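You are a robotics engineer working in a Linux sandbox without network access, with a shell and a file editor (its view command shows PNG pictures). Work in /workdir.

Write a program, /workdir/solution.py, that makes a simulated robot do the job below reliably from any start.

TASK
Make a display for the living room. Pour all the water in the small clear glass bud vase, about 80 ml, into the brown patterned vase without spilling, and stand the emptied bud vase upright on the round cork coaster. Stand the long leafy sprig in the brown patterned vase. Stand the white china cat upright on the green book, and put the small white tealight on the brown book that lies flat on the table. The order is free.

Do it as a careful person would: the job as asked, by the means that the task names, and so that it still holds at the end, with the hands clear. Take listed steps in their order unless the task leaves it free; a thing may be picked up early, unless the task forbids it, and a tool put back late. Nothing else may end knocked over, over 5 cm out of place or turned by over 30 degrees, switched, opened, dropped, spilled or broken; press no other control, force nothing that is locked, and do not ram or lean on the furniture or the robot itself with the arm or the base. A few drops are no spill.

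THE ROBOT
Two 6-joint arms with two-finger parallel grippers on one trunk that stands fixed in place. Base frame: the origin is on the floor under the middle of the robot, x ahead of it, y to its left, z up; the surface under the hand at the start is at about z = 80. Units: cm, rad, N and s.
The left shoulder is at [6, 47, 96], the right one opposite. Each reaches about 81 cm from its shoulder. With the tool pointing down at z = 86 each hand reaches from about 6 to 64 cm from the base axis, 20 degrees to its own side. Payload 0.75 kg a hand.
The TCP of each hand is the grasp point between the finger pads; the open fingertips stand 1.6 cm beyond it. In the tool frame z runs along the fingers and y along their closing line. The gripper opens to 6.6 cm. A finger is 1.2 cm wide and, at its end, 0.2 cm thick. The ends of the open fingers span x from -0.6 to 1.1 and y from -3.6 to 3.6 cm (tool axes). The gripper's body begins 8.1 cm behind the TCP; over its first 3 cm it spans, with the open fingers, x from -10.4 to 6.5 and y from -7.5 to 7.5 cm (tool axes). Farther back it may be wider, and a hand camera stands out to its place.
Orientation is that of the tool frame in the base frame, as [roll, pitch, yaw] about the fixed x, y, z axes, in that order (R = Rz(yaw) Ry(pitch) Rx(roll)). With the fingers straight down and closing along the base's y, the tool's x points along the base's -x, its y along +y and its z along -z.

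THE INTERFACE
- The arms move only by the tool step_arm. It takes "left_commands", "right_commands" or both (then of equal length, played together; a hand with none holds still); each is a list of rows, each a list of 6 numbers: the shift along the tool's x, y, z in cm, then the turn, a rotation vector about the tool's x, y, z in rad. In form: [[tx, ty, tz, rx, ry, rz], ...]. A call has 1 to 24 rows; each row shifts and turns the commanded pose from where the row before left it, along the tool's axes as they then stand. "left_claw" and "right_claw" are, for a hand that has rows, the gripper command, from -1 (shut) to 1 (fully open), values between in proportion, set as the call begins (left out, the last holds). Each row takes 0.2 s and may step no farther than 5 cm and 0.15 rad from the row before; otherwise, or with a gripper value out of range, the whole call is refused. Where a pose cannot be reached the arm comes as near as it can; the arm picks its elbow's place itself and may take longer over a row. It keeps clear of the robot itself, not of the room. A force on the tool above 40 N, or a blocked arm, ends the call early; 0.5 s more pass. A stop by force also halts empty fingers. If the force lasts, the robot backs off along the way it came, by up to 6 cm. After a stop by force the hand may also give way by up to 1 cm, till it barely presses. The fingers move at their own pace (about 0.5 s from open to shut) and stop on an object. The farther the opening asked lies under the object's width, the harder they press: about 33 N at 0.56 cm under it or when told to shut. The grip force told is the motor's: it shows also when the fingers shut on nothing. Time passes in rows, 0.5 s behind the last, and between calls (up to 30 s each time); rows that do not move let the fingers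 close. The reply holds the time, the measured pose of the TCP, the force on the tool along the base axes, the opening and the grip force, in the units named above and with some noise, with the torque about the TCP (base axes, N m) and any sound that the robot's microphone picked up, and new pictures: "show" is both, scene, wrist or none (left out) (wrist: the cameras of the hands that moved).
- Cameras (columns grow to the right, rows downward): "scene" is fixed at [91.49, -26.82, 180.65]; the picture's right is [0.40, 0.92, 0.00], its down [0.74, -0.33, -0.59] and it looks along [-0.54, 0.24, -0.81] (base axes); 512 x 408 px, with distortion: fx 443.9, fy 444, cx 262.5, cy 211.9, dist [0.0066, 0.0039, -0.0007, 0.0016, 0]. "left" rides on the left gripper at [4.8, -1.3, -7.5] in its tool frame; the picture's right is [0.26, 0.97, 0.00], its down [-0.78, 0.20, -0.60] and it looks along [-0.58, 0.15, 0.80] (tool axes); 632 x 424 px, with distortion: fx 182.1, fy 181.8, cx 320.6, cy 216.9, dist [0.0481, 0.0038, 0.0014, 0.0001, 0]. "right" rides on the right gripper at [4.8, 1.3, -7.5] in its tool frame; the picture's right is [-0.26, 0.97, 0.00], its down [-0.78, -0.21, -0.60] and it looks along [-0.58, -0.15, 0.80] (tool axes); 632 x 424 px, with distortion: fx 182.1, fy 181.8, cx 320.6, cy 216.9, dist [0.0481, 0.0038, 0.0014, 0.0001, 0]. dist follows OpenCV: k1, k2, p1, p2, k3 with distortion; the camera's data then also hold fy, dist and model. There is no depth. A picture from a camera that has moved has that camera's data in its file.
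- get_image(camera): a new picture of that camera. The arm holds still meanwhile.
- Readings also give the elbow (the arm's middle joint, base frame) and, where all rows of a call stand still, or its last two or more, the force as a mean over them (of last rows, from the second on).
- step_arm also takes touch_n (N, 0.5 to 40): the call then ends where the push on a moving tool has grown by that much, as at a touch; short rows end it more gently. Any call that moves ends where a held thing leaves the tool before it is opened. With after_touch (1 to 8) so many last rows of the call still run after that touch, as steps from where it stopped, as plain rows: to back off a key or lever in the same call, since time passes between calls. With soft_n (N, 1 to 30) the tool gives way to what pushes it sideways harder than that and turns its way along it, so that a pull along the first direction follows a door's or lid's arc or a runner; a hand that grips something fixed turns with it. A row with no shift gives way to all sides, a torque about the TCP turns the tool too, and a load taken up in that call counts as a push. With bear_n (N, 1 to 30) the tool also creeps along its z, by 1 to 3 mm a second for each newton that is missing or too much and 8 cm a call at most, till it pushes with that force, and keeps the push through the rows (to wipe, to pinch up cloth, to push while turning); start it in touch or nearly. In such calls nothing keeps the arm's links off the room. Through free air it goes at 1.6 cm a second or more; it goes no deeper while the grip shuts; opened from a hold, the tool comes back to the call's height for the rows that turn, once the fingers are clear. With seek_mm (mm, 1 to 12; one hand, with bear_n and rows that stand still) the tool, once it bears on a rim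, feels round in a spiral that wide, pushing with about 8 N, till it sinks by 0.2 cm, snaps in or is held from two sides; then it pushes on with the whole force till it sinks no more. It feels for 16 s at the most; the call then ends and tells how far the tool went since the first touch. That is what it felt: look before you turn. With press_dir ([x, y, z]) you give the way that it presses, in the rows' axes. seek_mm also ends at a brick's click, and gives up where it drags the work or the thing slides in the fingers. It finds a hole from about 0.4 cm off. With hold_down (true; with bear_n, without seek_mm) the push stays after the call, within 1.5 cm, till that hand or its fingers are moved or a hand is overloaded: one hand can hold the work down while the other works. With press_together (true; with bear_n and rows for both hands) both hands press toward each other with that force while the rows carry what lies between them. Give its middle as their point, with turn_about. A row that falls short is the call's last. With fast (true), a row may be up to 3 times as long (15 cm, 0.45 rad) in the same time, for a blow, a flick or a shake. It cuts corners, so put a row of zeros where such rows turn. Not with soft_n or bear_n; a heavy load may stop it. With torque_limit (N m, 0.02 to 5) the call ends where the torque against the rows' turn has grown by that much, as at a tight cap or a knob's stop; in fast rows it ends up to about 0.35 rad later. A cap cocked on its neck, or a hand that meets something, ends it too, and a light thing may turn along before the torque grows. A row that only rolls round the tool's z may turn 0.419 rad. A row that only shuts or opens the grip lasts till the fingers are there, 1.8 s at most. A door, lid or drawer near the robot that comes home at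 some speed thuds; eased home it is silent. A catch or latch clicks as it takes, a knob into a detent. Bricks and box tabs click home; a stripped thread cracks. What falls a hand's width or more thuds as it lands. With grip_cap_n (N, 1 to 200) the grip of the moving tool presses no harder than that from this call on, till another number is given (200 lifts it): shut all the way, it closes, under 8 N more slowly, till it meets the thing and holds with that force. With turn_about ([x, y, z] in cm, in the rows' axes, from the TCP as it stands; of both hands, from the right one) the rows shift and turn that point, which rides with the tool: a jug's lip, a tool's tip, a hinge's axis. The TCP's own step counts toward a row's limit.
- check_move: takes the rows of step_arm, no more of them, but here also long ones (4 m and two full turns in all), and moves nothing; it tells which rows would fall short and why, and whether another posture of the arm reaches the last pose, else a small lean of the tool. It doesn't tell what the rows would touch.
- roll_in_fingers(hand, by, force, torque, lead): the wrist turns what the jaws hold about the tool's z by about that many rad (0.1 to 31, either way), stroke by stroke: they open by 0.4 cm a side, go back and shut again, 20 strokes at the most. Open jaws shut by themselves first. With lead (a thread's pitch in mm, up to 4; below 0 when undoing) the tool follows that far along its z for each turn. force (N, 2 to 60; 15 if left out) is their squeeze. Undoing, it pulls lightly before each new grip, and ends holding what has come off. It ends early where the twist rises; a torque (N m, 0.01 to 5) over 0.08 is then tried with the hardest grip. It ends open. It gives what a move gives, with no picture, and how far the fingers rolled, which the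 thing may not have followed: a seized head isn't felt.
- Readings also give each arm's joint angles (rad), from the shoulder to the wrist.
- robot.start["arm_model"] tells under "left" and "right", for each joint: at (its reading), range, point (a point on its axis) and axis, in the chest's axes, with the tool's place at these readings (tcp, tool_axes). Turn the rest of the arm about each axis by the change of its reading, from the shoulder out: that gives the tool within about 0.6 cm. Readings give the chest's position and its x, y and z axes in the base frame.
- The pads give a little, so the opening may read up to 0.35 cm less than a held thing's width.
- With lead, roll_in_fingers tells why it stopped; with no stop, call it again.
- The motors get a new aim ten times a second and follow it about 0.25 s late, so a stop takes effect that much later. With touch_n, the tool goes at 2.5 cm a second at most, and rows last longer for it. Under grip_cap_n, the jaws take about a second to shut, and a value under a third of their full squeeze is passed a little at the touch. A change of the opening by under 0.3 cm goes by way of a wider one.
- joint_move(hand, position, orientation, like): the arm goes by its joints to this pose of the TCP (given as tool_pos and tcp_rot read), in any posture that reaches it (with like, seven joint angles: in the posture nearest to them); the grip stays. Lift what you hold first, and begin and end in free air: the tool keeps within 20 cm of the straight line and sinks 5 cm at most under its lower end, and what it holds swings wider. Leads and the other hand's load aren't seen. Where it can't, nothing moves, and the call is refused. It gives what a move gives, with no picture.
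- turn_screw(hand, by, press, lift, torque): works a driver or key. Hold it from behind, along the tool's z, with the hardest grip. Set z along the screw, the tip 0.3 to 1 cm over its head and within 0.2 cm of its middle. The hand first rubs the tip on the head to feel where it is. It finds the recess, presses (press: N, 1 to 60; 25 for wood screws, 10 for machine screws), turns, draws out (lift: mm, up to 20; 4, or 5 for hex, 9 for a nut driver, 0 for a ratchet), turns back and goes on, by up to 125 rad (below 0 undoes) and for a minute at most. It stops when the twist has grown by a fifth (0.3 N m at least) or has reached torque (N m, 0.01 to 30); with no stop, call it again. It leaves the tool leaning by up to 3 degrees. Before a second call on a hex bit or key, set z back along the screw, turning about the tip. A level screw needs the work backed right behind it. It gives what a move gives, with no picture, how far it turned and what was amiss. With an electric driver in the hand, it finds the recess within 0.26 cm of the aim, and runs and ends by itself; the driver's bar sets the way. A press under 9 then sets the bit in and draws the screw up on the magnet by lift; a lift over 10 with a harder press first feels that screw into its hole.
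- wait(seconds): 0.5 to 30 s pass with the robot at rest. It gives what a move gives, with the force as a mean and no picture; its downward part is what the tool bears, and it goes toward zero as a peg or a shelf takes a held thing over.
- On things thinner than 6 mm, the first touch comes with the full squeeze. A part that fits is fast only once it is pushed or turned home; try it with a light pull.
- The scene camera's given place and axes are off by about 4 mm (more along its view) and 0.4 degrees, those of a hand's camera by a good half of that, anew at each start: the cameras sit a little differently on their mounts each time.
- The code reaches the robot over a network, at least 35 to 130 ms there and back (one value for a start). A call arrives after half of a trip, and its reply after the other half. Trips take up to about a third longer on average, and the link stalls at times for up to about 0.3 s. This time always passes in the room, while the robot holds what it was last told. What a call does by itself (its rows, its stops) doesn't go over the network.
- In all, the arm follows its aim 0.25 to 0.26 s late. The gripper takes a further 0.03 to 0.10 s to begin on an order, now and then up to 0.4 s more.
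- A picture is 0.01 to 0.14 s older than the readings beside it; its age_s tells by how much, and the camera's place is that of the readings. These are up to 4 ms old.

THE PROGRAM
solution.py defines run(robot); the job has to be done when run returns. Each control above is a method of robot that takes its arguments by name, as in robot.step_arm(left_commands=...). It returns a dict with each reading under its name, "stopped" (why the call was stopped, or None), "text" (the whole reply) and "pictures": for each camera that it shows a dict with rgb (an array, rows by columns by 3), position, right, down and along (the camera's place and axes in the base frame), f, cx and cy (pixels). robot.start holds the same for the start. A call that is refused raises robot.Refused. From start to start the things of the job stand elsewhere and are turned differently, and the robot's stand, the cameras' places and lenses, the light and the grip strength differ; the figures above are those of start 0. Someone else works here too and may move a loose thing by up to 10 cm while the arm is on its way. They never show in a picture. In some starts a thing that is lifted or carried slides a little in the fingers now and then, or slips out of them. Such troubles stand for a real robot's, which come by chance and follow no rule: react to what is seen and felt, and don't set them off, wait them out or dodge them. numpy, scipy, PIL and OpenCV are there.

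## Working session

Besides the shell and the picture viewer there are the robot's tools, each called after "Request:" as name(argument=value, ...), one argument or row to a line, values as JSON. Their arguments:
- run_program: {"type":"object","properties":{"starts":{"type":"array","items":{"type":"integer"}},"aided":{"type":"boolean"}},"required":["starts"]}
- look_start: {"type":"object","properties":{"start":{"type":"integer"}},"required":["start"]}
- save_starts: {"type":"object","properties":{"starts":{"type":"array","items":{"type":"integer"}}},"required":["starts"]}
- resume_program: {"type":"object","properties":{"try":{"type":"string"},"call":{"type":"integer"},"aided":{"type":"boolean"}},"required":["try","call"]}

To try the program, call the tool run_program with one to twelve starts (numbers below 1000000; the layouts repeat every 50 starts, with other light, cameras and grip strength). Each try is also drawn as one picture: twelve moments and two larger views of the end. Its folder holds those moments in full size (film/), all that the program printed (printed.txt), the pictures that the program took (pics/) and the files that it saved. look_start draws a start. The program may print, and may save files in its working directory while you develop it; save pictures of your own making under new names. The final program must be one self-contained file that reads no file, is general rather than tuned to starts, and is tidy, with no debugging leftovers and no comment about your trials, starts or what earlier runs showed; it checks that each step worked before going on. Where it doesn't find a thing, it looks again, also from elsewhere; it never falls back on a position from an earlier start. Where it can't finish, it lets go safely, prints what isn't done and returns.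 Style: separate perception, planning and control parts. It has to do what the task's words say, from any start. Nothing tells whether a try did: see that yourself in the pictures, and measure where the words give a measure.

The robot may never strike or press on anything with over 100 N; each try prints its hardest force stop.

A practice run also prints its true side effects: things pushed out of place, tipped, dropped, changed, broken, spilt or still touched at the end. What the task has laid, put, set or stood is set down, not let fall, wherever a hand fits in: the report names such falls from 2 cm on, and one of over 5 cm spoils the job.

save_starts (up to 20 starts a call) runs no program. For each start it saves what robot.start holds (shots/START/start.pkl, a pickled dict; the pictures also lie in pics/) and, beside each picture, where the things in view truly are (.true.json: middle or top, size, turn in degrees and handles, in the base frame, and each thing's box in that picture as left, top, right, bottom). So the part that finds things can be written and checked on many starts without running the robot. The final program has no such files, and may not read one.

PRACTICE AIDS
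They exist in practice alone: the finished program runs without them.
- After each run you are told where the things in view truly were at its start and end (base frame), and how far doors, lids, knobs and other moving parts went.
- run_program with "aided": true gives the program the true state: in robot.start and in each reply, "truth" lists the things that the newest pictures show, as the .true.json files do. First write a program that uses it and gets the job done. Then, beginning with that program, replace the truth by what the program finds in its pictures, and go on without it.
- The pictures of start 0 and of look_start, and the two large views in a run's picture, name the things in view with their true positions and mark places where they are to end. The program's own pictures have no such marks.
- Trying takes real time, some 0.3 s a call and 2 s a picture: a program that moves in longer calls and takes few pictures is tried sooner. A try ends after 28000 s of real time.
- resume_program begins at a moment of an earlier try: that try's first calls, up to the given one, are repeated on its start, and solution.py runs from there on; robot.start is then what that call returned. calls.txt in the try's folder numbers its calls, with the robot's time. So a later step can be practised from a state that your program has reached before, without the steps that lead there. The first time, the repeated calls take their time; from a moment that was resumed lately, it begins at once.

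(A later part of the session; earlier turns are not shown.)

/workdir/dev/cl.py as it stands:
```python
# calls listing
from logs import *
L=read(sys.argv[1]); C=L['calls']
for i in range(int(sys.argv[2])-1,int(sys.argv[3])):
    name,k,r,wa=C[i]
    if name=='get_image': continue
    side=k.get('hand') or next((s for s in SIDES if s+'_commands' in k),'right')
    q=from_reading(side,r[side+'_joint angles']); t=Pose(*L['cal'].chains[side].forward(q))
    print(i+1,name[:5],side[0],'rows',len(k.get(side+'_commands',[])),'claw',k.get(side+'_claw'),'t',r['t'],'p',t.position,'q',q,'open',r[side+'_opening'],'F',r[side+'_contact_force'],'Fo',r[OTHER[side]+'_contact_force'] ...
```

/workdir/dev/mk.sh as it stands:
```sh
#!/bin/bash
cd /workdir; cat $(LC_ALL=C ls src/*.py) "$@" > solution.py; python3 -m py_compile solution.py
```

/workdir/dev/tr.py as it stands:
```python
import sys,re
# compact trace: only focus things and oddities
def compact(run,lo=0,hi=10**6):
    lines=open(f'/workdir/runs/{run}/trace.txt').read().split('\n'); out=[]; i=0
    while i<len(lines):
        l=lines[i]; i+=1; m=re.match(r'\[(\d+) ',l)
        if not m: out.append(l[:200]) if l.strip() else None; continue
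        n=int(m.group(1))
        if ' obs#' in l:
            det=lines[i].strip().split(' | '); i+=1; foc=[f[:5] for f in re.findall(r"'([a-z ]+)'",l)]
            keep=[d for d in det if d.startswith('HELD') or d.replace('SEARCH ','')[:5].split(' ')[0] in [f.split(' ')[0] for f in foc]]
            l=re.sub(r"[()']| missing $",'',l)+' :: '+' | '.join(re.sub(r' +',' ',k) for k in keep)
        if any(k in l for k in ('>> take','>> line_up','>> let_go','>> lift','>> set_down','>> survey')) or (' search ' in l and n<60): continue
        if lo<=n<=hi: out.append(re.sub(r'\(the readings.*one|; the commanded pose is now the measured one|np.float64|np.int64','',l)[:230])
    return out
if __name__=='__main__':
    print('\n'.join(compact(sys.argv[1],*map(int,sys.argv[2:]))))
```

```bash
cd /workdir/dev; export OMP_NUM_THREADS=1 OPENBLAS_NUM_THREADS=1; cat cov.py; cat lv.py; cat harness.py; cat resume.py; ./mk.sh dev/harness.py; (timeout 550 python3 cov.py 0 50 > /tmp/cov_a.txt 2>&1 &) ; timeout 550 python3 cov.py 50 100 > /tmp/cov_b.txt 2>&1; sleep 20; tail -n 8 /tmp/cov_a.txt /tmp/cov_b.txt
```

```text
# can a dropped sprig be taken? runs plant() on the stand-in from random lying poses
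from fake import *
import io, contextlib
src=open('fuzz.py').read(); exec(src[src.index("WIDTH['vase']"):src.index('for seed in range')])
for seed in range(int(sys.argv[1]),int(sys.argv[2])):
    f=Fuzz(seed%38,seed); f.slip=0; f.blind=0; f.never=None; f.move=None; rng=f.rng; W=f.W
    for n,g in GOALS.items(): W[n]=standing(W[g].position+(BOOK[2] if g in BOOKS else 0.6)*UP,0.3)
    home=W['sprig'].place(18*UP)[0]
    while True:
        c=home+rng.uniform(0,1)*(W['vase'].position-home)+rng.normal(size=3)*7; c[2]=TABLE; b=-np.pi/2+rng.normal()*1.2
        p=standing(c,b+np.pi/2)*Pose(np.array([0,18,STEM_HEIGHT]),turn(0,np.pi/2)); pts=p.place(surface('sprig'))
        if pts[:,0].min()>24 and pts[:,0].max()<74 and all(obstacle(n,o).distance(pts).min()>0.3 for n,o in W.items() if n!='sprig'): break
    W['sprig']=p; mock2(f); job=Job(f); job.world.learn([]); job.poured=True; job.park(); buf=io.StringIO(); acts=[]
    Job.pick=lambda s,n,u,*a_: (lambda r:(acts.append(r[0].upper()+'*'*(u.__name__=='offer')),r)[1])(PICK(s,n,u,*a_))
    R=Job.rake; Job.rake=lambda s:(acts.append('rake'),R(s))
    with contextlib.redirect_stdout(buf): job.work()
    v=W['vase'].position
    print(seed,'OK ' if not job.undone() else 'BAD','end',p.position[:2].round(0),'grip',p.place(UNDER_LEAVES*UP)[0,:2].round(0),'head %.0f'%np.degrees(b),'vase',v[:2].round(0),'gap %.1f'%obstacle('vase',W['vase']).distance(p.place(np.linspace(0,19,20)[:,None]*UP)+5*UP).min(),acts[:6],sorted({l[9:50] for l in buf.getvalue().split('\n') if l}),flush=True)
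from fake import *
def lying_vase(mid,mouth_heading):
    p=standing(at_height(mid,80),mouth_heading)*lying_poses('vase')[0]; return p
def setup45():
    f=Fake(0); mock(f); job=Job(f); job.world.learn(None); job.park()
    job.world.things={'bud vase':standing([48.6,-30.5,80]),'coaster':standing([33.6,-24,80]),'sprig':job.world.things['sprig'],'green book':standing([33.5,25.2,80]),'brown book':standing([33.5,-46.8,80]),
      'cat':standing([33.7,25.2,82.4],np.radians(-42)),'tealight':standing([33.6,-46.6,82.4])}
    s=job.world.things['sprig']; job.world.things['sprig']=s.shifted(np.array([60.1,-11,0])-s.place(18*UP)[0]*[1,1,0])
    return f,job
if __name__=='__main__':
    f,job=setup45(); print(lying_poses('vase')[0].axes[:,2])
    for h in range(0,360,15):
        job.world.things['vase']=v=lying_vase([46.1,-10.8],np.radians(h+5))
        n={s[0]+str(int(b)):len(job.planner.rate_grasps(s,b,'vase',v,rim_grasps)) for s in SIDES for b in BENDS}
        p=job.planner.grasp('vase',Planner.to_origin,rim_grasps)
        print(h+5,n,None if p is None else (p.side,round(p.cost,2)))


# ---------------- development harness ----------------
import pickle, time, copy, traceback
np.set_printoptions(precision=2, suppress=True, linewidth=200)
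cv2.setNumThreads(1)
LOG = dict(calls=[], obs=[], survey=[], trace=[])
NOW = dict(truth={}, n=0, t=0.0)
def say(*a):
    LOG['trace'].append(f"[{NOW['n']} {NOW['t']:.0f}s] " + ' '.join(str(x) for x in a))
def pack(v):
    d = dict(v.__dict__); d['horizon'] = d['free'] = d['pyramids'] = None; return d
def state(w):
    return dict(things={n: tuple(p) for n, p in w.things.items()}, loads={s: (l.name, tuple(l.pose), tuple(l.origin)) for s, l in w.loads.items()},
                missing=set(w.missing), planted=w.planted)
def wrap(cls, name, before=None, after=None):
    inner = getattr(cls, name)
    def outer(self, *a, **k):
        token = before(self, *a, **k) if before else None
        result = inner(self, *a, **k)
        if after: after(self, token, result, *a, **k)
        return result
    setattr(cls, name, outer)
def _called(self, token, reply, name, **k):
    NOW['n'] += 1; NOW['t'] = reply.get('t', NOW['t'])
    for t in reply.get('truth', []) or []:
        n = t['name']
        if n == 'book': n = 'green book' if t['centre'][1] > 0 else 'brown book'
        NOW['truth'][n] = dict(t, call=NOW['n'])
    LOG['calls'].append((name, k, {a: b for a, b in reply.items() if a not in ('pictures',)}, {s: (a.wanted, a.aim) for s, a in self.arms.items()}))
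    if NOW['n'] > 520: raise RuntimeError('too many calls')
    if reply.get('stopped'): say('STOPPED', reply['stopped'])
    if 'heard' in reply.get('text', ''): say('HEARD', reply['text'][reply['text'].index('heard'):][:80].replace('\n', ' '))
    if 'out of reach' in reply.get('text', ''): say('OUT OF REACH')
wrap(Rig, 'call', after=_called)
SC = []
wrap(Matcher, 'resting', after=lambda s, t, r, pose, pull=0.0: pull and SC.append(f'{s.name[:5]} {r.score:.2f}/{r.shown:.1f}/{apart(s.name, pose, r.pose):.1f}'))
wrap(Matcher, 'held', after=lambda s, t, r, pose, tool, widest: SC.append(f'HELD {s.name[:5]} {r.score:.2f}/{r.shown:.1f}/{apart(s.name, pose, r.pose):.1f} d={(pose.inverse() * r.pose).position} r={np.degrees(to_rotvec((pose.inverse() * r.pose).axes))}'))
wrap(Matcher, 'search', after=lambda s, t, r, *a, **k: SC.append(f'SEARCH {s.name[:7]} {r.score:.2f}/{r.shown:.1f} at {r.pose.position}'))
def _obs_after(self, token, result, views, focus):
    LOG['obs'].append(dict(n=NOW['n'], views=[pack(v) for v in views], before=token, after=state(self), focus=focus, truth=copy.deepcopy(NOW['truth']), shift=result))
    say(f'obs#{len(LOG["obs"]) - 1}', focus, f'shift {result:.2f} missing {self.missing or ""}\n      ', ' | '.join(SC)); SC.clear()
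wrap(World, 'observe', before=lambda s, *a: state(s), after=_obs_after)
def _search_after(self, token, result, name, views, reach=np.inf):
    if reach is not np.inf or LOG['survey']:
        LOG['obs'].append(dict(n=NOW['n'], views=[pack(v) for v in views], before=token, after=state(self), focus=('search', name), truth=copy.deepcopy(NOW['truth']), shift=reach))
    say('search', name, result, ' | '.join(SC)); SC.clear()
wrap(World, 'search', before=lambda s, *a, **k: state(s), after=_search_after)
def _learn_after(self, token, result, views):
    LOG.update(survey=[pack(v) for v in views], woods=self.woods, values=self.calibration.values, bare=self.bare, truth0=copy.deepcopy(NOW['truth']), state0=state(self))
wrap(World, 'learn', after=_learn_after)
wrap(Calibration, 'fit', after=lambda s, t, r, v: say('calibration', r, np.degrees(s.values[6:12]), np.degrees(s.values[23:29])))
wrap(World, 'water_line', after=lambda s, t, r, v: say(f'water line {r:.2f}'))
def _leaves(s, t, r, views):
    LOG['obs'].append(dict(n=NOW['n'], views=[pack(v) for v in views], before=state(s), after=state(s), focus=('leaves',), truth=copy.deepcopy(NOW['truth']), shift=r))
    say(f'leaves {r:.2f}')
wrap(World, 'leaves_over_vase', after=_leaves)
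def _show(a):
    return [getattr(x, '__name__', getattr(x, 'side', x)) if not isinstance(x, (Load, np.ndarray)) else '.' for x in a]
for _name in ('survey', 'take', 'pick', 'rake', 'lift', 'line_up', 'set_down', 'let_go', 'move', 'pour', 'tip', 'plant', 'insert', 'recover', 'finish', 'review'):
    wrap(Job, _name, before=(lambda n: lambda s, *a, **k: say('>>', n, *_show(a)))(_name))
wrap(Job, 'watch', after=lambda s, t, r, side, *a, **k: r or say('no watch', side))
wrap(Job, 'reach_for', after=lambda s, t, r, arm, load, press: say('reach_for', r, 'opening', arm.opening, 'q', arm.joints))
_attempt = Job.attempt
def attempt(self, action, *arguments):
    def traced(*a):
        try: action(*a)
        except Trouble as e:
            say('TROUBLE', e, '@', ' < '.join(f.name for f in traceback.extract_tb(e.__traceback__)[::-1] if f.name not in ('outer', 'traced'))); raise
    return _attempt(self, traced, *arguments)
Job.attempt = attempt
_run = run
def run(robot):
    for t in robot.start.get('truth', []) or []:
        NOW['truth'][t['name'] if t['name'] != 'book' else 'green book' if t['centre'][1] > 0 else 'brown book'] = dict(t, call=0)
    try:
        _run(robot)
    except Exception:
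        say('CRASH', traceback.format_exc()); print(traceback.format_exc()[-600:])
    say('cpu', round(time.process_time()))
    pickle.dump(LOG, open('log.pkl', 'wb')); open('trace.txt', 'w').write('\n'.join(LOG['trace']) + '\n')
wrap(World, 'stem_in_vase', after=lambda s, t, r, joints: say('stem in vase', r, s.pose_of('sprig', joints).inverse().place(s.top_of('vase'))[0]))
wrap(Matcher, 'search_fallen', after=lambda s, t, r, *a, **k: SC.append(f'FALLEN {s.name[:7]} {r.score:.2f}/{r.shown:.1f} at {r.pose.position} axis {r.pose.axes[:, 2]}'))


# ---------------- development: go on from a logged state ----------------
def _resumed(robot, name, calls):
    L = pickle.load(open(f'/workdir/runs/{name}/log.pkl', 'rb'))
    start = {}
    for c in L['calls'][:calls]: start.update(c[2])
    job = Job(robot); job.rig.readings = {**start, **dict(robot.start)}
    job.rig.calibration.values = L['values']; w = job.world
    st = ([L['state0']] + [o['after'] for o in L['obs'] if o['n'] <= calls])[-1]
    w.woods, w.bare = L['woods'], L['bare']
    w.things = {n: Pose(*p) for n, p in st['things'].items()}
    w.loads = {s: Load(n, Pose(*p), Pose(*o)) for s, (n, p, o) in st['loads'].items()}
    w.missing, w.planted = set(st['missing']), st['planted']
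    LOG.update(survey=L['survey'], woods=L['woods'], values=L['values'], bare=L['bare'], truth0=L['truth0'], state0=st)
    LOG['calls'].append(('start', {}, {a: b for a, b in job.rig.readings.items() if a != 'pictures'}, {})); NOW['n'] = 1
    return job
def _run(robot):
    job = _resumed(robot, *RESUME)
    job.attempt(job.recover); job.attempt(job.work); job.finish()
    print('undone', list(job.undone()), job.world.missing)
==> /tmp/cov_a.txt <==
42 OK  end [72.  7.] grip [65. -9.] head -114 vase [48. -4.] gap 12.6 ['R'] []
43 OK  end [33. 15.] grip [39. -1.] head -72 vase [49. -4.] gap 5.4 ['R'] []
44 OK  end [40.  7.] grip [55. -3.] head -33 vase [50. -3.] gap -1.0 ['L*', 'R'] []
45 OK  end [49. 17.] grip [54.  1.] head -72 vase [48. -6.] gap 4.1 ['L*', 'R'] []
46 OK  end [66. -9.] grip [54.  4.] head -228 vase [46.  3.] gap 2.5 ['rake', 'rake', 'R*', 'L'] []
47 OK  end [54. 11.] grip [54. -6.] head -90 vase [48. -4.] gap 2.2 ['R'] []
48 OK  end [71.  9.] grip [55.  3.] head -160 vase [48. -8.] gap 7.1 ['L'] []
49 OK  end [53.  4.] grip [ 55. -13.] head -83 vase [49. -1.] gap 0.1 ['R'] []

==> /tmp/cov_b.txt <==
92 OK  end [ 37. -15.] grip [ 54. -20.] head -14 vase [54. -5.] gap 10.2 ['R'] []
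93 OK  end [48.  5.] grip [59. -8.] head -50 vase [ 44. -10.] gap 7.7 ['R'] []
94 OK  end [46. 19.] grip [53.  3.] head -63 vase [49. -0.] gap 1.3 ['L*', 'R'] []
95 OK  end [59. 15.] grip [60. -2.] head -88 vase [48. -9.] gap 8.5 ['L*', 'R'] []
96 OK  end [ 69. -11.] grip [55. -2.] head -213 vase [ 49. -10.] gap 5.4 ['L'] []
97 OK  end [62. -1.] grip [47. -8.] head -153 vase [35.  4.] gap 11.9 ['R'] []
98 OK  end [38.  7.] grip [54.  3.] head -17 vase [49. -2.] gap 1.1 ['L*', 'R'] []
99 OK  end [45.  2.] grip [ 57. -10.] head -44 vase [54.  3.] gap 3.1 ['R'] []
```

```bash
cd /workdir/dev; grep -c OK /tmp/cov_a.txt /tmp/cov_b.txt; grep -h BAD /tmp/cov_a.txt /tmp/cov_b.txt
```

```text
/tmp/cov_a.txt:49
/tmp/cov_b.txt:47
37 BAD end [72. 13.] grip [60.  1.] head -134 vase [49.  3.] gap 6.5 ['rake', 'rake', 'rake', 'rake', 'rake'] ['no grasp on the sprig is within reach.']
62 BAD end [ 52. -15.] grip [61. -1.] head 57 vase [ 48. -10.] gap 1.3 ['rake', 'rake', 'rake', 'rake', 'rake'] ['no grasp on the sprig is within reach.']
72 BAD end [ 37. -12.] grip [54. -9.] head 9 vase [50. -3.] gap 2.1 ['rake', 'rake', 'rake', 'rake', 'rake'] ['no grasp on the sprig is within reach.']
74 BAD end [71.  3.] grip [ 64. -12.] head -112 vase [ 53. -12.] gap 6.1 ['rake', 'rake', 'rake', 'rake', 'rake'] ['no grasp on the sprig is within reach.']
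```

Request:
run_program(
  starts=[89,52,60,68,51,139],
  aided=true,
)

```text
start 89: the program ran to its end; ended at 480 s after 253 calls; force stops 1, the hardest at 40 N; side effects: none; picture: runs/029_start89/film.png
truly, at the start (base frame, cm): bud vase middle [53.2, -17.9, 87.5], turned -52.0 degrees; brown patterned vase middle [53.4, -4.0, 89.5], turned -160.0 degrees; coaster middle [40.1, -19.7, 80.3], turned 90.0 degrees; bay sprig middle [65.1, -6.0, 80.5], turned 0.0 degrees; white china cat middle [55.2, 7.1, 85.1], turned 1.0 degrees; book middle [38.5, 30.2, 81.2], turned -180.0 degrees; tealight middle [36.6, 1.1, 80.8], turned -65.0 degrees; book middle [38.5, -41.8, 81.2], turned -180.0 degrees
truly, at the end (base frame, cm): bud vase middle [40.0, -19.5, 88.1], turned -42.0 degrees; brown patterned vase middle [53.4, -4.0, 89.5], turned -160.0 degrees; coaster middle [40.1, -19.7, 80.3], turned 90.0 degrees; bay sprig middle [52.2, -5.3, 98.2], turned 59.0 degrees; white china cat middle [39.0, 30.2, 87.5], turned -120.0 degrees; book middle [38.5, 30.2, 81.2], turned -178.0 degrees; tealight middle [38.5, -42.0, 83.2], turned -115.0 degrees; book middle [38.6, -42.1, 81.2], turned -180.0 degrees
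truly, parts that move: water mister trigger turns from 0 (shut) to 20 (open) degrees: -0 at the start, -0 to -0 on the way, -0 at the end; third table drawer slides from 0 (shut) to 340 (open) mm: 0 at the start, 0 to 0 on the way, 0 at the end; radio tuning knob turns from 0 (shut) to 270 (open) degrees: 0 at the start, 0 to 0 on the way, 0 at the end; radio volume knob turns from 0 (shut) to 270 (open) degrees: 0 at the start, 0 to 0 on the way, 0 at the end

start 52: the program ran to its end; ended at 500 s after 269 calls; force stops 0; side effects: none; picture: runs/029_start52/film.png
truly, at the start (base frame, cm): bud vase middle [46.9, -32.4, 87.5], turned -106.0 degrees; brown patterned vase middle [49.3, -14.3, 89.5], turned -101.0 degrees; coaster middle [34.3, -15.3, 80.3], turned 100.0 degrees; bay sprig middle [60.1, -11.0, 80.5], turned 0.0 degrees; white china cat middle [40.6, 8.3, 85.1], turned -130.0 degrees; book middle [33.5, 25.2, 81.2], turned -180.0 degrees; tealight middle [37.2, -2.7, 80.8], turned -174.0 degrees; book middle [33.5, -46.8, 81.2], turned -180.0 degrees
truly, at the end (base frame, cm): bud vase middle [33.8, -15.5, 88.1], turned -81.0 degrees; brown patterned vase middle [49.3, -14.3, 89.5], turned -101.0 degrees; coaster middle [34.3, -15.3, 80.3], turned 100.0 degrees; bay sprig middle [50.9, -14.9, 98.2], turned 160.0 degrees; white china cat middle [33.7, 25.4, 87.5], turned -40.0 degrees; book middle [33.5, 25.2, 81.2], turned -180.0 degrees; tealight middle [33.8, -46.6, 83.2], turned 140.0 degrees; book middle [33.5, -46.8, 81.2], turned 180.0 degrees
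truly, parts that move: water mister trigger turns from 0 (shut) to 20 (open) degrees: -0 at the start, -0 to -0 on the way, -0 at the end; third table drawer slides from 0 (shut) to 340 (open) mm: 0 at the start, 0 to 0 on the way, 0 at the end; radio tuning knob turns from 0 (shut) to 270 (open) degrees: 0 at the start, 0 to 0 on the way, 0 at the end; radio volume knob turns from 0 (shut) to 270 (open) degrees: 0 at the start, 0 to 0 on the way, 0 at the end; second table drawer slides from 0 (shut) to 340 (open) mm: 0 at the start, 0 to 0 on the way, 0 at the end
Trouble: the left arm was stopped: stopped in row 11 (left hand): the held thing left the tool; the commanded pose is now the measured one.

start 60: the program ran to its end; ended at 461 s after 257 calls; force stops 0; side effects: none; picture: runs/029_start60/film.png
truly, at the start (base frame, cm): bud vase middle [46.4, -28.8, 87.5], turned 166.0 degrees; brown patterned vase middle [47.9, -8.0, 89.5], turned -17.0 degrees; coaster middle [33.5, -25.4, 80.3], turned -118.0 degrees; bay sprig middle [60.1, -6.0, 80.5], turned 0.0 degrees; white china cat middle [48.4, 5.6, 85.1], turned 21.0 degrees; book middle [33.5, 30.3, 81.2], turned -180.0 degrees; tealight middle [28.9, 0.1, 80.8], turned 12.0 degrees; book middle [33.5, -41.7, 81.2], turned -180.0 degrees
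truly, at the end (base frame, cm): bud vase middle [33.5, -25.7, 88.1], turned 153.0 degrees; brown patterned vase middle [47.9, -8.0, 89.5], turned -18.0 degrees; coaster middle [33.5, -25.4, 80.3], turned -118.0 degrees; bay sprig middle [47.3, -9.6, 98.2], turned 70.0 degrees; white china cat middle [33.7, 30.5, 87.5], turned -80.0 degrees; book middle [33.5, 30.2, 81.2], turned 180.0 degrees; tealight middle [33.6, -41.8, 83.2], turned -36.0 degrees; book middle [33.6, -42.1, 81.2], turned 180.0 degrees
truly, parts that move: water mister trigger turns from 0 (shut) to 20 (open) degrees: -0 at the start, -0 to -0 on the way, -0 at the end; third table drawer slides from 0 (shut) to 340 (open) mm: 0 at the start, 0 to 0 on the way, 0 at the end; radio tuning knob turns from 0 (shut) to 270 (open) degrees: 0 at the start, 0 to 0 on the way, 0 at the end; radio volume knob turns from 0 (shut) to 270 (open) degrees: 0 at the start, 0 to 0 on the way, 0 at the end

start 68: the program ran to its end; ended at 461 s after 244 calls; force stops 0; side effects: none; picture: runs/029_start68/film.png
truly, at the start (base frame, cm): bud vase middle [46.8, -12.9, 87.5], turned -97.0 degrees; brown patterned vase middle [48.7, -0.2, 89.5], turned -10.0 degrees; coaster middle [36.0, -22.1, 80.3], turned -86.0 degrees; bay sprig middle [60.1, -6.0, 80.5], turned 0.0 degrees; white china cat middle [42.0, 16.0, 85.1], turned 74.0 degrees; book middle [33.5, 30.3, 81.2], turned -180.0 degrees; tealight middle [32.9, 10.6, 80.8], turned 92.0 degrees; book middle [33.5, -41.7, 81.2], turned -180.0 degrees
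truly, at the end (base frame, cm): bud vase middle [35.9, -22.3, 88.1], turned -149.0 degrees; brown patterned vase middle [53.0, 8.3, 89.5], turned -9.0 degrees; coaster middle [36.0, -22.1, 80.3], turned -86.0 degrees; bay sprig middle [51.4, 7.1, 98.5], turned 92.0 degrees; white china cat middle [33.7, 29.9, 87.5], turned 152.0 degrees; book middle [33.5, 30.2, 81.2], turned -178.0 degrees; tealight middle [33.0, -42.1, 83.2], turned 161.0 degrees; book middle [33.1, -42.0, 81.2], turned 180.0 degrees
truly, parts that move: water mister trigger turns from 0 (shut) to 20 (open) degrees: -0 at the start, -0 to -0 on the way, -0 at the end; third table drawer slides from 0 (shut) to 340 (open) mm: 0 at the start, 0 to 0 on the way, 0 at the end; radio tuning knob turns from 0 (shut) to 270 (open) degrees: 0 at the start, 0 to 0 on the way, 0 at the end; radio volume knob turns from 0 (shut) to 270 (open) degrees: 0 at the start, 0 to 0 on the way, 0 at the end; second table drawer slides from 0 (shut) to 340 (open) mm: 0 at the start, 0 to 0 on the way, 0 at the end; right table drawer slides from 0 (shut) to 340 (open) mm: 0 at the start, 0 to 0 on the way, 0 at the end

start 51: the program ran to its end; ended at 433 s after 233 calls; force stops 0; side effects: none; picture: runs/029_start51/film.png
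truly, at the start (base frame, cm): bud vase middle [48.2, -14.7, 87.5], turned 65.0 degrees; brown patterned vase middle [48.0, -2.0, 89.5], turned -90.0 degrees; coaster middle [35.0, -16.1, 80.3], turned -175.0 degrees; bay sprig middle [60.1, -6.0, 80.5], turned 0.0 degrees; white china cat middle [39.6, 13.8, 85.1], turned -63.0 degrees; book middle [33.5, 30.2, 81.2], turned -180.0 degrees; tealight middle [38.9, 5.1, 80.8], turned 167.0 degrees; book middle [33.5, -41.8, 81.2], turned -180.0 degrees
truly, at the end (base frame, cm): bud vase middle [34.9, -16.4, 88.1], turned 75.0 degrees; brown patterned vase middle [48.0, -2.0, 89.5], turned -90.0 degrees; coaster middle [35.0, -16.1, 80.3], turned -175.0 degrees; bay sprig middle [46.3, -2.9, 98.5], turned 90.0 degrees; white china cat middle [33.8, 30.4, 87.5], turned -31.0 degrees; book middle [33.5, 30.2, 81.2], turned -180.0 degrees; tealight middle [33.5, -41.9, 83.2], turned -19.0 degrees; book middle [33.5, -41.8, 81.2], turned -180.0 degrees
truly, parts that move: water mister trigger turns from 0 (shut) to 20 (open) degrees: -0 at the start, -0 to -0 on the way, -0 at the end; third table drawer slides from 0 (shut) to 340 (open) mm: 0 at the start, 0 to 0 on the way, 0 at the end; radio tuning knob turns from 0 (shut) to 270 (open) degrees: 0 at the start, 0 to 0 on the way, 0 at the end; radio volume knob turns from 0 (shut) to 270 (open) degrees: 0 at the start, 0 to 0 on the way, 0 at the end; second table drawer slides from 0 (shut) to 340 (open) mm: 0 at the start, 0 to 0 on the way, 0 at the end

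start 139: the program ran to its end; ended at 569 s after 313 calls; force stops 4, the hardest at 40 N; side effects: none; picture: runs/029_start139/film.png
truly, at the start (base frame, cm): bud vase middle [53.2, -17.9, 87.5], turned -52.0 degrees; brown patterned vase middle [53.4, -4.0, 89.5], turned -160.0 degrees; coaster middle [40.1, -19.7, 80.3], turned 90.0 degrees; bay sprig middle [65.1, -6.0, 80.5], turned 0.0 degrees; white china cat middle [55.2, 7.1, 85.1], turned 1.0 degrees; book middle [38.5, 30.2, 81.2], turned -180.0 degrees; tealight middle [36.6, 1.1, 80.8], turned -65.0 degrees; book middle [38.5, -41.8, 81.2], turned -180.0 degrees
truly, at the end (base frame, cm): bud vase middle [40.1, -19.6, 88.1], turned -37.0 degrees; brown patterned vase middle [50.3, -10.1, 89.5], turned -156.0 degrees; coaster middle [40.1, -19.7, 80.3], turned 90.0 degrees; bay sprig middle [48.6, -10.6, 98.2], turned -6.0 degrees; white china cat middle [38.6, 29.9, 87.5], turned 159.0 degrees; book middle [38.5, 30.2, 81.2], turned -178.0 degrees; tealight middle [38.8, -42.1, 83.2], turned -114.0 degrees; book middle [38.6, -42.3, 81.2], turned 180.0 degrees
truly, parts that move: water mister trigger turns from 0 (shut) to 20 (open) degrees: -0 at the start, -0 to -0 on the way, -0 at the end; third table drawer slides from 0 (shut) to 340 (open) mm: 0 at the start, 0 to 0 on the way, 0 at the end; radio tuning knob turns from 0 (shut) to 270 (open) degrees: 0 at the start, 0 to 0 on the way, 0 at the end; radio volume knob turns from 0 (shut) to 270 (open) degrees: 0 at the start, 0 to 0 on the way, 0 at the end; second table drawer slides from 0 (shut) to 340 (open) mm: 0 at the start, 0 to 0 on the way, 0 at the end
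Trouble: the sprig has slipped out of the fingers.
```

```bash
cd /workdir/dev; python3 fs.py 029 | tail -40; cd ..; python3 dev/tr.py 029_start139 | grep -v '^   ' | sed -n '1,200p' | cut -c1-210 | grep -n -i -E 'STOP|TROUBLE|>> (take|rake|pick|plant|recover|insert|lift)|search|reach_for'
```

```text
6 runs
survey/survey 4 runs 3 stops [] q2 range 0.5 0.82
pick cat/pick 3 runs 2 stops [] q2 range 0.67 0.76
pick cat/line_up 2 runs 2 stops [] q2 range 0.82 0.92
pick sprig/pick 9 runs 3 stops [('029139', 0.56), ('029139', 0.55), ('029139', 1.0), ('02989', 0.62)] q2 range 0.55 1.0
pick sprig/lift 3 runs 3 stops [] q2 range 0.48 0.72
recover/recover 2 runs 1 stops [('029139', 0.49)] q2 range 0.49 0.7
pick sprig/line_up 1 runs 1 stops [] q2 range 0.77 0.77
move/line_up 1 runs 1 stops [] q2 range 0.79 0.79
3:[56 141s] >> pick cat to_goal cat_grasps
7:[73 200s] reach_for True opening 3.83 q [-0.83  0.86  0.89  0.48  1.01  2.13]
12:[92 227s] >> pick tealight to_goal tealight_grasps
15:[106 244s] reach_for True opening 3.66 q [1.01 0.88 0.99 0.   1.19 0.03]
17:[118 260s] obs#9 tealight, brown book shift 0.09 :: HELD teali 0.57/0.7/0.1 d=[ 0.05 -0.02 0.04] r=[-0.06 -0.67 -0.01] | brown 0.43/0.9/0.1 | SEARCH brown b 0.43/0.9 at [ 38.27 -41.61 80. ]
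20:[128 277s] >> pick bud vase pour_and_place bud_grasps
23:[140 302s] reach_for True opening 1.53 q [ 0.2   0.85  1.27  1.34  1.44 -2.08]
34:[184 365s] >> plant
35:[184 365s] >> pick sprig offer stem_end_grasps
37:[193 384s] STOPPED stopped in row 1 (left hand): the force on the tool passed its limit at 40 N 
39:[201 390s] STOPPED stopped in row 1 (left hand): the force on the tool passed its limit at 40 N 
40:[203 392s] reach_for True opening 0.46 q [-0.47  1.16  0.56 -0.4   0.92 -1.8 ]
41:[204 395s] TROUBLE the sprig has slipped out of the fingers @ check_grip < lift < pick < take < plant
42:[204 395s] >> recover
43:[205 396s] STOPPED stopped in row 4 (left hand): the force on the tool passed its limit at 40 N 
46:[216 415s] >> plant
47:[216 415s] >> rake
49:[230 440s] obs#24 sprig, shift 6.93 :: sprig 0.06/1.2/0.8 | SEARCH sprig 0.49/1.0 at [57.24 12.35 80.35]
50:[233 450s] >> pick sprig offer stem_end_grasps
53:[248 471s] STOPPED stopped in row 1 (left hand): the force on the tool passed its limit at 40 N 
54:[250 474s] reach_for True opening 0.48 q [-0.51  0.93  1.01 -0.49  0.84 -1.83]
56:[259 492s] >> pick sprig insertion offered_stem_grasps ['right']
60:[270 505s] reach_for True opening 0.42 q [ 0.87  0.25  1.52 -0.09  0.93 -0.68]
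63:[285 528s] >> insert right ((-0.07994111692744166), (0.0))
```

View /workdir/runs/029_start139/film.png

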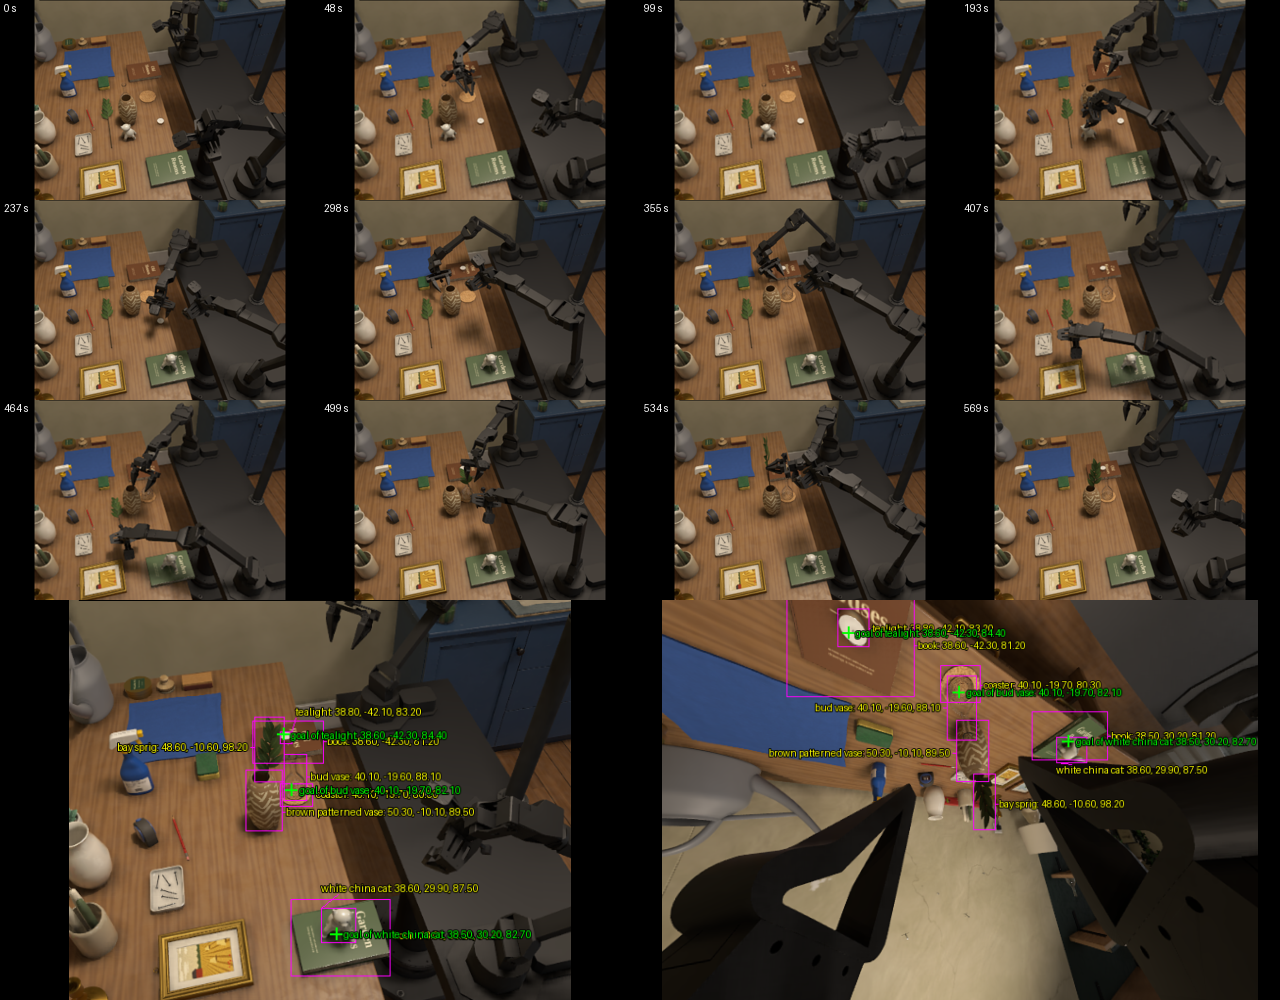

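```bash
cd /workdir/dev; python3 cl.py 029_start139 188 208 | cut -c1-220; python3 cl.py 029_start139 244 252 | cut -c1-220; cd ..; cat src/e_control.py
```

```text
188 step_ l rows 16 claw None t 381.2 p [63.93 10.9  85.24] q [-0.48  1.09  0.56 -0.38  0.99 -1.85] open 1.97 F [-32.8, 17.7, 0.1] Fo [-4.1, -4.9, 1.5]   
192 step_ l rows 5 claw None t 383.2 p [63.98 10.82 82.52] q [-0.48  1.14  0.55 -0.38  0.96 -1.82] open 1.97 F [-29.8, 14.0, 2.6] Fo [-3.9, -5.4, 0.8]   
193 step_ l rows 1 claw None t 384.3 p [64.25 10.69 83.64] q [-0.48  1.12  0.56 -0.4   0.95 -1.81] open 1.97 F [-33.2, 15.6, 0.4] Fo [8.2, 7.4, 4.9] stopped in row 1 (left hand): the force on the tool passed i  
194 joint l rows 0 claw None t 385.1 p [64.35 10.66 83.89] q [-0.48  1.12  0.55 -0.39  0.95 -1.81] open 1.97 F [-15.6, 6.6, -4.1] Fo [7.0, 7.0, 4.2]   
195 step_ l rows 1 claw None t 385.9 p [64.42 10.66 84.04] q [-0.48  1.13  0.54 -0.39  0.96 -1.82] open 1.97 F [22.0, -10.4, -2.6] Fo [6.7, 7.1, 4.9]   
196 step_ l rows 1 claw None t 386.6 p [63.91 10.9  82.19] q [-0.48  1.14  0.56 -0.39  0.95 -1.81] open 1.97 F [9.2, -4.9, 5.3] Fo [6.5, 5.7, 4.6]   
200 step_ l rows 5 claw None t 388.7 p [64.12 10.87 81.52] q [-0.47  1.15  0.57 -0.41  0.93 -1.8 ] open 2.04 F [13.0, -4.9, 12.4] Fo [5.8, 4.8, 3.4]   
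201 step_ l rows 6 claw -1.0 t 389.5 p [64.26 10.93 81.49] q [-0.47  1.16  0.55 -0.41  0.94 -1.8 ] open 0.66 F [26.5, -11.8, 3.9] Fo [9.7, 8.6, 6.6] stopped in row 1 (left hand): the force on the tool passed i  
202 joint l rows 0 claw None t 390.3 p [64.28 10.97 81.32] q [-0.47  1.16  0.56 -0.41  0.93 -1.8 ] open 0.71 F [23.4, -9.1, 12.5] Fo [9.0, 9.2, 7.2]   
203 step_ l rows 6 claw -1.0 t 392.3 p [64.28 10.91 81.44] q [-0.47  1.16  0.56 -0.4   0.92 -1.8 ] open 0.46 F [-25.1, 12.6, 8.4] Fo [7.6, 6.4, 5.0]   
204 step_ l rows 9 claw None t 394.7 p [64.41 11.   86.2 ] q [-0.47  1.12  0.47 -0.37  1.04 -1.85] open 0.0 F [33.2, -17.0, -2.7] Fo [6.6, 5.9, 4.0]   
205 step_ l rows 4 claw -0.3939393939393939 t 396.4 p [64.33 10.98 85.97] q [-0.47  1.12  0.49 -0.37  1.03 -1.86] open 1.98 F [2.8, -1.4, 0.0] Fo [10.5, 9.4, 6.9] stopped in row 4 (left hand): the force on the tool passe
206 joint l rows 0 claw None t 397.2 p [64.28 11.02 86.06] q [-0.47  1.11  0.49 -0.37  1.03 -1.85] open 1.98 F [-6.8, 2.7, -6.9] Fo [10.5, 9.6, 6.6]   
207 step_ l rows 4 claw -0.3939393939393939 t 398.6 p [64.31 11.01 86.13] q [-0.47  1.11  0.49 -0.37  1.03 -1.85] open 1.98 F [-9.8, 2.8, -6.6] Fo [9.1, 7.9, 5.6]   
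208 step_ l rows 8 claw None t 400.8 p [63.01 14.01 93.02] q [-0.44  0.89  0.7  -0.38  1.06 -1.82] open 1.98 F [32.5, -15.2, 0.2] Fo [7.2, 6.5, 3.9]   
247 step_ l rows 5 claw None t 469.9 p [57.48 10.96 81.48] q [-0.51  0.93  1.   -0.49  0.85 -1.83] open 2.1 F [8.4, -2.3, 10.2] Fo [-5.2, -4.5, 0.0]   
248 step_ l rows 6 claw -1.0 t 470.7 p [57.4  10.94 81.38] q [-0.51  0.93  1.   -0.49  0.85 -1.83] open 0.85 F [17.9, -8.0, 2.1] Fo [6.6, 7.1, 5.1] stopped in row 1 (left hand): the force on the tool passed i  
249 joint l rows 0 claw None t 471.5 p [57.46 10.91 81.39] q [-0.51  0.93  1.   -0.5   0.84 -1.83] open 0.85 F [14.2, -6.0, 9.8] Fo [6.7, 7.0, 5.4]   
250 step_ l rows 6 claw -1.0 t 473.5 p [57.45 10.98 81.25] q [-0.51  0.93  1.01 -0.49  0.84 -1.83] open 0.48 F [14.0, -5.2, 10.3] Fo [4.9, 6.5, 4.4]   
251 step_ l rows 8 claw None t 475.6 p [57.31 11.02 85.67] q [-0.51  0.86  0.98 -0.46  0.93 -1.89] open 0.48 F [-4.5, 1.8, -9.0] Fo [4.3, 5.4, 2.4]   
252 joint r rows 0 claw None t 476.4 p [ 45.48  -2.39 106.6 ] q [ 0.84  0.35  1.26 -0.02  0.77  0.04] open 6.6 F [-4.3, -4.5, -5.4] Fo [-3.3, 1.8, -9.3]   


# =====================================================================================
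# Control: the arms
# =====================================================================================

class Interrupted(Trouble):
    """The robot ended a move early: it met something, or lost what it held."""


class Arm:
    """Moves one arm along paths of joint readings, making up for its sag and friction."""

    LEVERS = np.array([50, 50, 40, 15, 20, 5])

    def __init__(self, rig, side):
        self.rig, self.side = rig, side
        self.nominal = NOMINAL[side]
        self.aim = self.wanted = None
        self.direction, self.trim = np.zeros(6), np.zeros(6)
        self.payload = 0.0

    @property
    def chain(self):
        return self.rig.calibration.chains[self.side]

    @property
    def joints(self):
        return from_reading(self.side, self.rig.readings[self.side + "_joint angles"])

    @property
    def pose(self):
        return Pose(*self.chain.forward(self.joints))

    @property
    def opening(self):
        return self.rig.readings[self.side + "_opening"]

    def lag(self, q):
        """How far each joint sags under the arm's weight, and how far friction lets it trail."""
        elbow, wrist, _, _, tool = self.nominal.frames(q)
        ahead = heading(q[0])
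        masses = ((0.45 * elbow + 0.55 * wrist, 0.32), (0.15 * elbow + 0.85 * wrist, 0.41),
                  (wrist + tool @ [-1.3, 0, 9.6], 0.82), (wrist + HAND * tool[:, 2], self.payload))
        on_elbow = sum(0.0981 * mass * (centre - elbow) @ ahead for centre, mass in masses)
        on_shoulder = on_elbow + 0.0981 * (1.95 + self.payload) * (elbow - self.nominal.shoulder) @ ahead
        sag = [0, 0.19 * on_shoulder, 0.1 * on_elbow, 0, 0, 0]
        friction = [0.15, 0.5 + 0.09 * abs(on_shoulder), 0.45, 0.18, 0.25, 0.17]
        return np.radians(sag), np.radians(friction)

    def lean(self, step):
        """Note which way each joint has to be pushed against its friction."""
        self.direction = np.clip(self.direction + step / 0.001, -1, 1)
        if self.wanted[2] < STRETCHED and self.direction[1] * self.direction[2] < 0:
            self.direction[1 if 2 * abs(step[1]) < abs(step[2]) else 2] = 0

    def aim_for(self, q):
        """The joint command that should bring the arm from its last wanted angles to `q`."""
        self.lean(q - self.wanted)
        self.wanted = q
        sag, friction = self.lag(q)
        return q - sag + self.direction * friction + self.trim

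    def command(self, aim):
        """Go to a joint command close by, so that the robot's commanded pose is a known one again."""
        position, axes = self.nominal.forward(aim)
        reply = self.rig.call("joint_move", hand=self.side, position=position.tolist(), like=to_reading(self.side, aim),
                              orientation=Rotation.from_matrix(axes).as_euler("xyz").tolist())
        if reply["stopped"]:
            raise Interrupted(f"the {self.side} arm was stopped: {reply['stopped']}")
        self.aim = aim

    def anchor(self):
        """After a stop, start anew from where the arm stands."""
        if self.aim is None:
            self.wanted, self.direction, self.trim = self.joints, np.zeros(6), np.zeros(6)
            self.command(self.aim_for(self.wanted))

    def rows(self, a, b):
        """Rows for step_arm from one joint command to another, halved till they are short enough."""
        step = Pose(*self.nominal.forward(a)).inverse() * Pose(*self.nominal.forward(b))
        row = np.r_[step.position, to_rotvec(step.axes)]
        if norm(row[:3]) < 4.9 and norm(row[3:]) < 0.148:
            return [row.tolist()]
        return self.rows(a, (a + b) / 2) + self.rows((a + b) / 2, b)

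    def step(self, aims, **options):
        """Step through joint commands; tell why the robot stopped short, if it did."""
        rows = [row for a, b in zip([self.aim, *aims], aims) for row in self.rows(a, b)]
        self.aim = aims[-1]
        for first in range(0, len(rows), 24):
            reply = self.rig.call("step_arm", **{self.side + "_commands": rows[first:first + 24]}, **options)
            if reply["stopped"] or "out of reach" in reply["text"]:
                return reply["stopped"] or "out of reach"
        return "it has strayed from its path" if np.abs(self.joints - self.aim).max() > 0.25 else None

    def send(self, aims, **options):
        """Step through joint commands, going on after a stop that a stretched arm or a straight wrist accounts for."""
        aims = np.array(aims)
        for _ in range(3):
            stop = self.step(aims, **options)
            if stop is None:
                return
            self.aim = None
            aims = aims[travel(self.nominal, aims, self.joints).argmin():]
            if "out of reach" in stop and abs(self.joints[4]) < STRAIGHT_WRIST:
                aims = aims[np.argmax(np.r_[np.abs(aims[:-1, 4]) > STRAIGHT_WRIST, True]):]
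            elif "force" not in stop or min(q[2] for q in self.rig.joints.values()) > STRETCHED:
                break
            self.command(aims[0])
        self.aim = None
        raise Interrupted(f"the {self.side} arm was stopped: {stop}")

    def follow(self, path, speed=16.0):
        """Go along a joint path, starting and stopping each call gently; `speed` is in cm a second."""
        self.anchor()
        path = np.concatenate([[self.wanted], path[1:]])
        gone = np.r_[0, np.cumsum(travel(self.nominal, path[:-1], path[1:]) + 1e-9)]
        rows = gone[-1] / (0.2 * speed)
        calls = 1 + int(rows / 21)
        count = int(rows / calls) + 3
        pace = np.minimum(np.minimum(np.arange(count), np.arange(count)[::-1]) + 0.6, 3)
        for call in range(calls):
            marks = (call + np.cumsum(pace) / pace.sum()) / calls * gone[-1]
            steps = np.stack([np.interp(marks, gone, column) for column in path.T], 1)
            self.send([self.aim_for(q) for q in steps])

    def slide(self, goal, speed=6.0):
        """Move the TCP along a straight line to a pose."""
        self.anchor()
        path = tool_line(self.chain, self.wanted, goal)
        if path is None:
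            raise Trouble(f"the {self.side} arm cannot follow a straight line")
        self.follow(path, speed)

    def retrace(self, path, speed):
        """Go back to the start of a path from wherever the arm is on it."""
        nearest = travel(self.nominal, path, self.joints).argmin()
        self.follow(np.concatenate([[self.joints], path[nearest::-1]]), speed)

    def settle(self, tolerance=0.15, tries=2):
        """Work off what is left of the error at the end of a path."""
        for _ in range(tries):
            error = self.wanted - self.joints
            off = np.abs(error * self.LEVERS) > tolerance
            if not off.any():
                break
            self.lean(off * error)
            self.trim = np.clip(self.trim + 0.6 * off * error, -0.015, 0.015)
            self.send([self.aim_for(self.wanted)])

    def grip(self, opening, rows=4, **options):
        self.anchor()
        claw = float(np.clip(2 * opening / FULL_OPENING - 1, -1, 1))
        self.send([self.aim] * rows, **{self.side + "_claw": claw}, **options)


class Rig:
    """The link to the robot: its latest readings, its arms and its calibrated cameras."""

    def __init__(self, robot):
        self.robot = robot
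        self.readings = dict(robot.start)
        self.calibration = Calibration()
        self.arms = {side: Arm(self, side) for side in SIDES}

    @property
    def joints(self):
        return {side: arm.joints for side, arm in self.arms.items()}

    def call(self, name, **arguments):
        try:
            reply = getattr(self.robot, name)(**arguments)
        except self.robot.Refused as refusal:
            self.forget_aims()
            raise Trouble(f"the robot refused {name}: {refusal}") from refusal
        self.readings.update(reply)
        if reply.get("stopped"):
            self.forget_aims()
        return reply

    def forget_aims(self):
        for arm in self.arms.values():
            arm.aim = None

    def look(self, source):
        picture = self.call("get_image", camera=source)["pictures"][source]
        return self.calibration.correct(View(source, picture, self.readings))
```

Request:
resume_program(
  try="025_start45",
  call=89,
  aided=true,
)

```text
start 45: the program ran to its end; ended at 439 s after 125 calls; force stops 0; side effects: carved vase tipped; picture: runs/030_start45/film.png
truly, at the start (base frame, cm): bud vase middle [48.6, -30.5, 87.5], turned 84.0 degrees; brown patterned vase middle [45.9, -10.0, 89.5], turned -56.0 degrees; coaster middle [33.6, -24.0, 80.3], turned 174.0 degrees; bay sprig middle [60.1, -11.0, 80.5], turned 0.0 degrees; white china cat middle [31.8, 1.7, 85.1], turned -22.0 degrees; book middle [33.5, 25.2, 81.2], turned -180.0 degrees; tealight middle [34.0, -8.8, 80.8], turned 110.0 degrees; book middle [33.5, -46.8, 81.2], turned -180.0 degrees
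truly, at the end (base frame, cm): bud vase middle [48.6, -30.5, 87.5], turned 84.0 degrees; brown patterned vase middle [46.1, -10.8, 84.9], turned -5.0 degrees; coaster middle [33.6, -24.0, 80.3], turned 174.0 degrees; bay sprig middle [60.1, -11.0, 80.5], turned 0.0 degrees; white china cat middle [33.7, 25.2, 87.5], turned -42.0 degrees; book middle [33.5, 25.2, 81.2], turned -178.0 degrees; tealight middle [33.4, -46.6, 83.2], turned 81.0 degrees; book middle [33.5, -46.8, 81.2], turned 180.0 degrees
truly, parts that move: water mister trigger turns from 0 (shut) to 20 (open) degrees: -0 at the start, -0 to -0 on the way, -0 at the end; third table drawer slides from 0 (shut) to 340 (open) mm: 0 at the start, 0 to 0 on the way, 0 at the end; radio tuning knob turns from 0 (shut) to 270 (open) degrees: 0 at the start, 0 to 0 on the way, 0 at the end; radio volume knob turns from 0 (shut) to 270 (open) degrees: 0 at the start, 0 to 0 on the way, 0 at the end; second table drawer slides from 0 (shut) to 340 (open) mm: 0 at the start, 0 to 0 on the way, 0 at the end
Trouble: no grasp on the vase is within reach.
Trouble: no grasp on the vase is within reach.
Trouble: no grasp on the vase is within reach.
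Trouble: no grasp on the vase is within reach.
Trouble: no grasp on the vase is within reach.
Trouble: no grasp on the vase is within reach.
Trouble: no grasp on the vase is within reach.
Trouble: no grasp on the vase is within reach.
Trouble: no grasp on the vase is within reach.
Trouble: no grasp on the vase is within reach.
Not done: empty the bud vase into the vase and stand it on the coaster.
Not done: stand the sprig in the vase.
```

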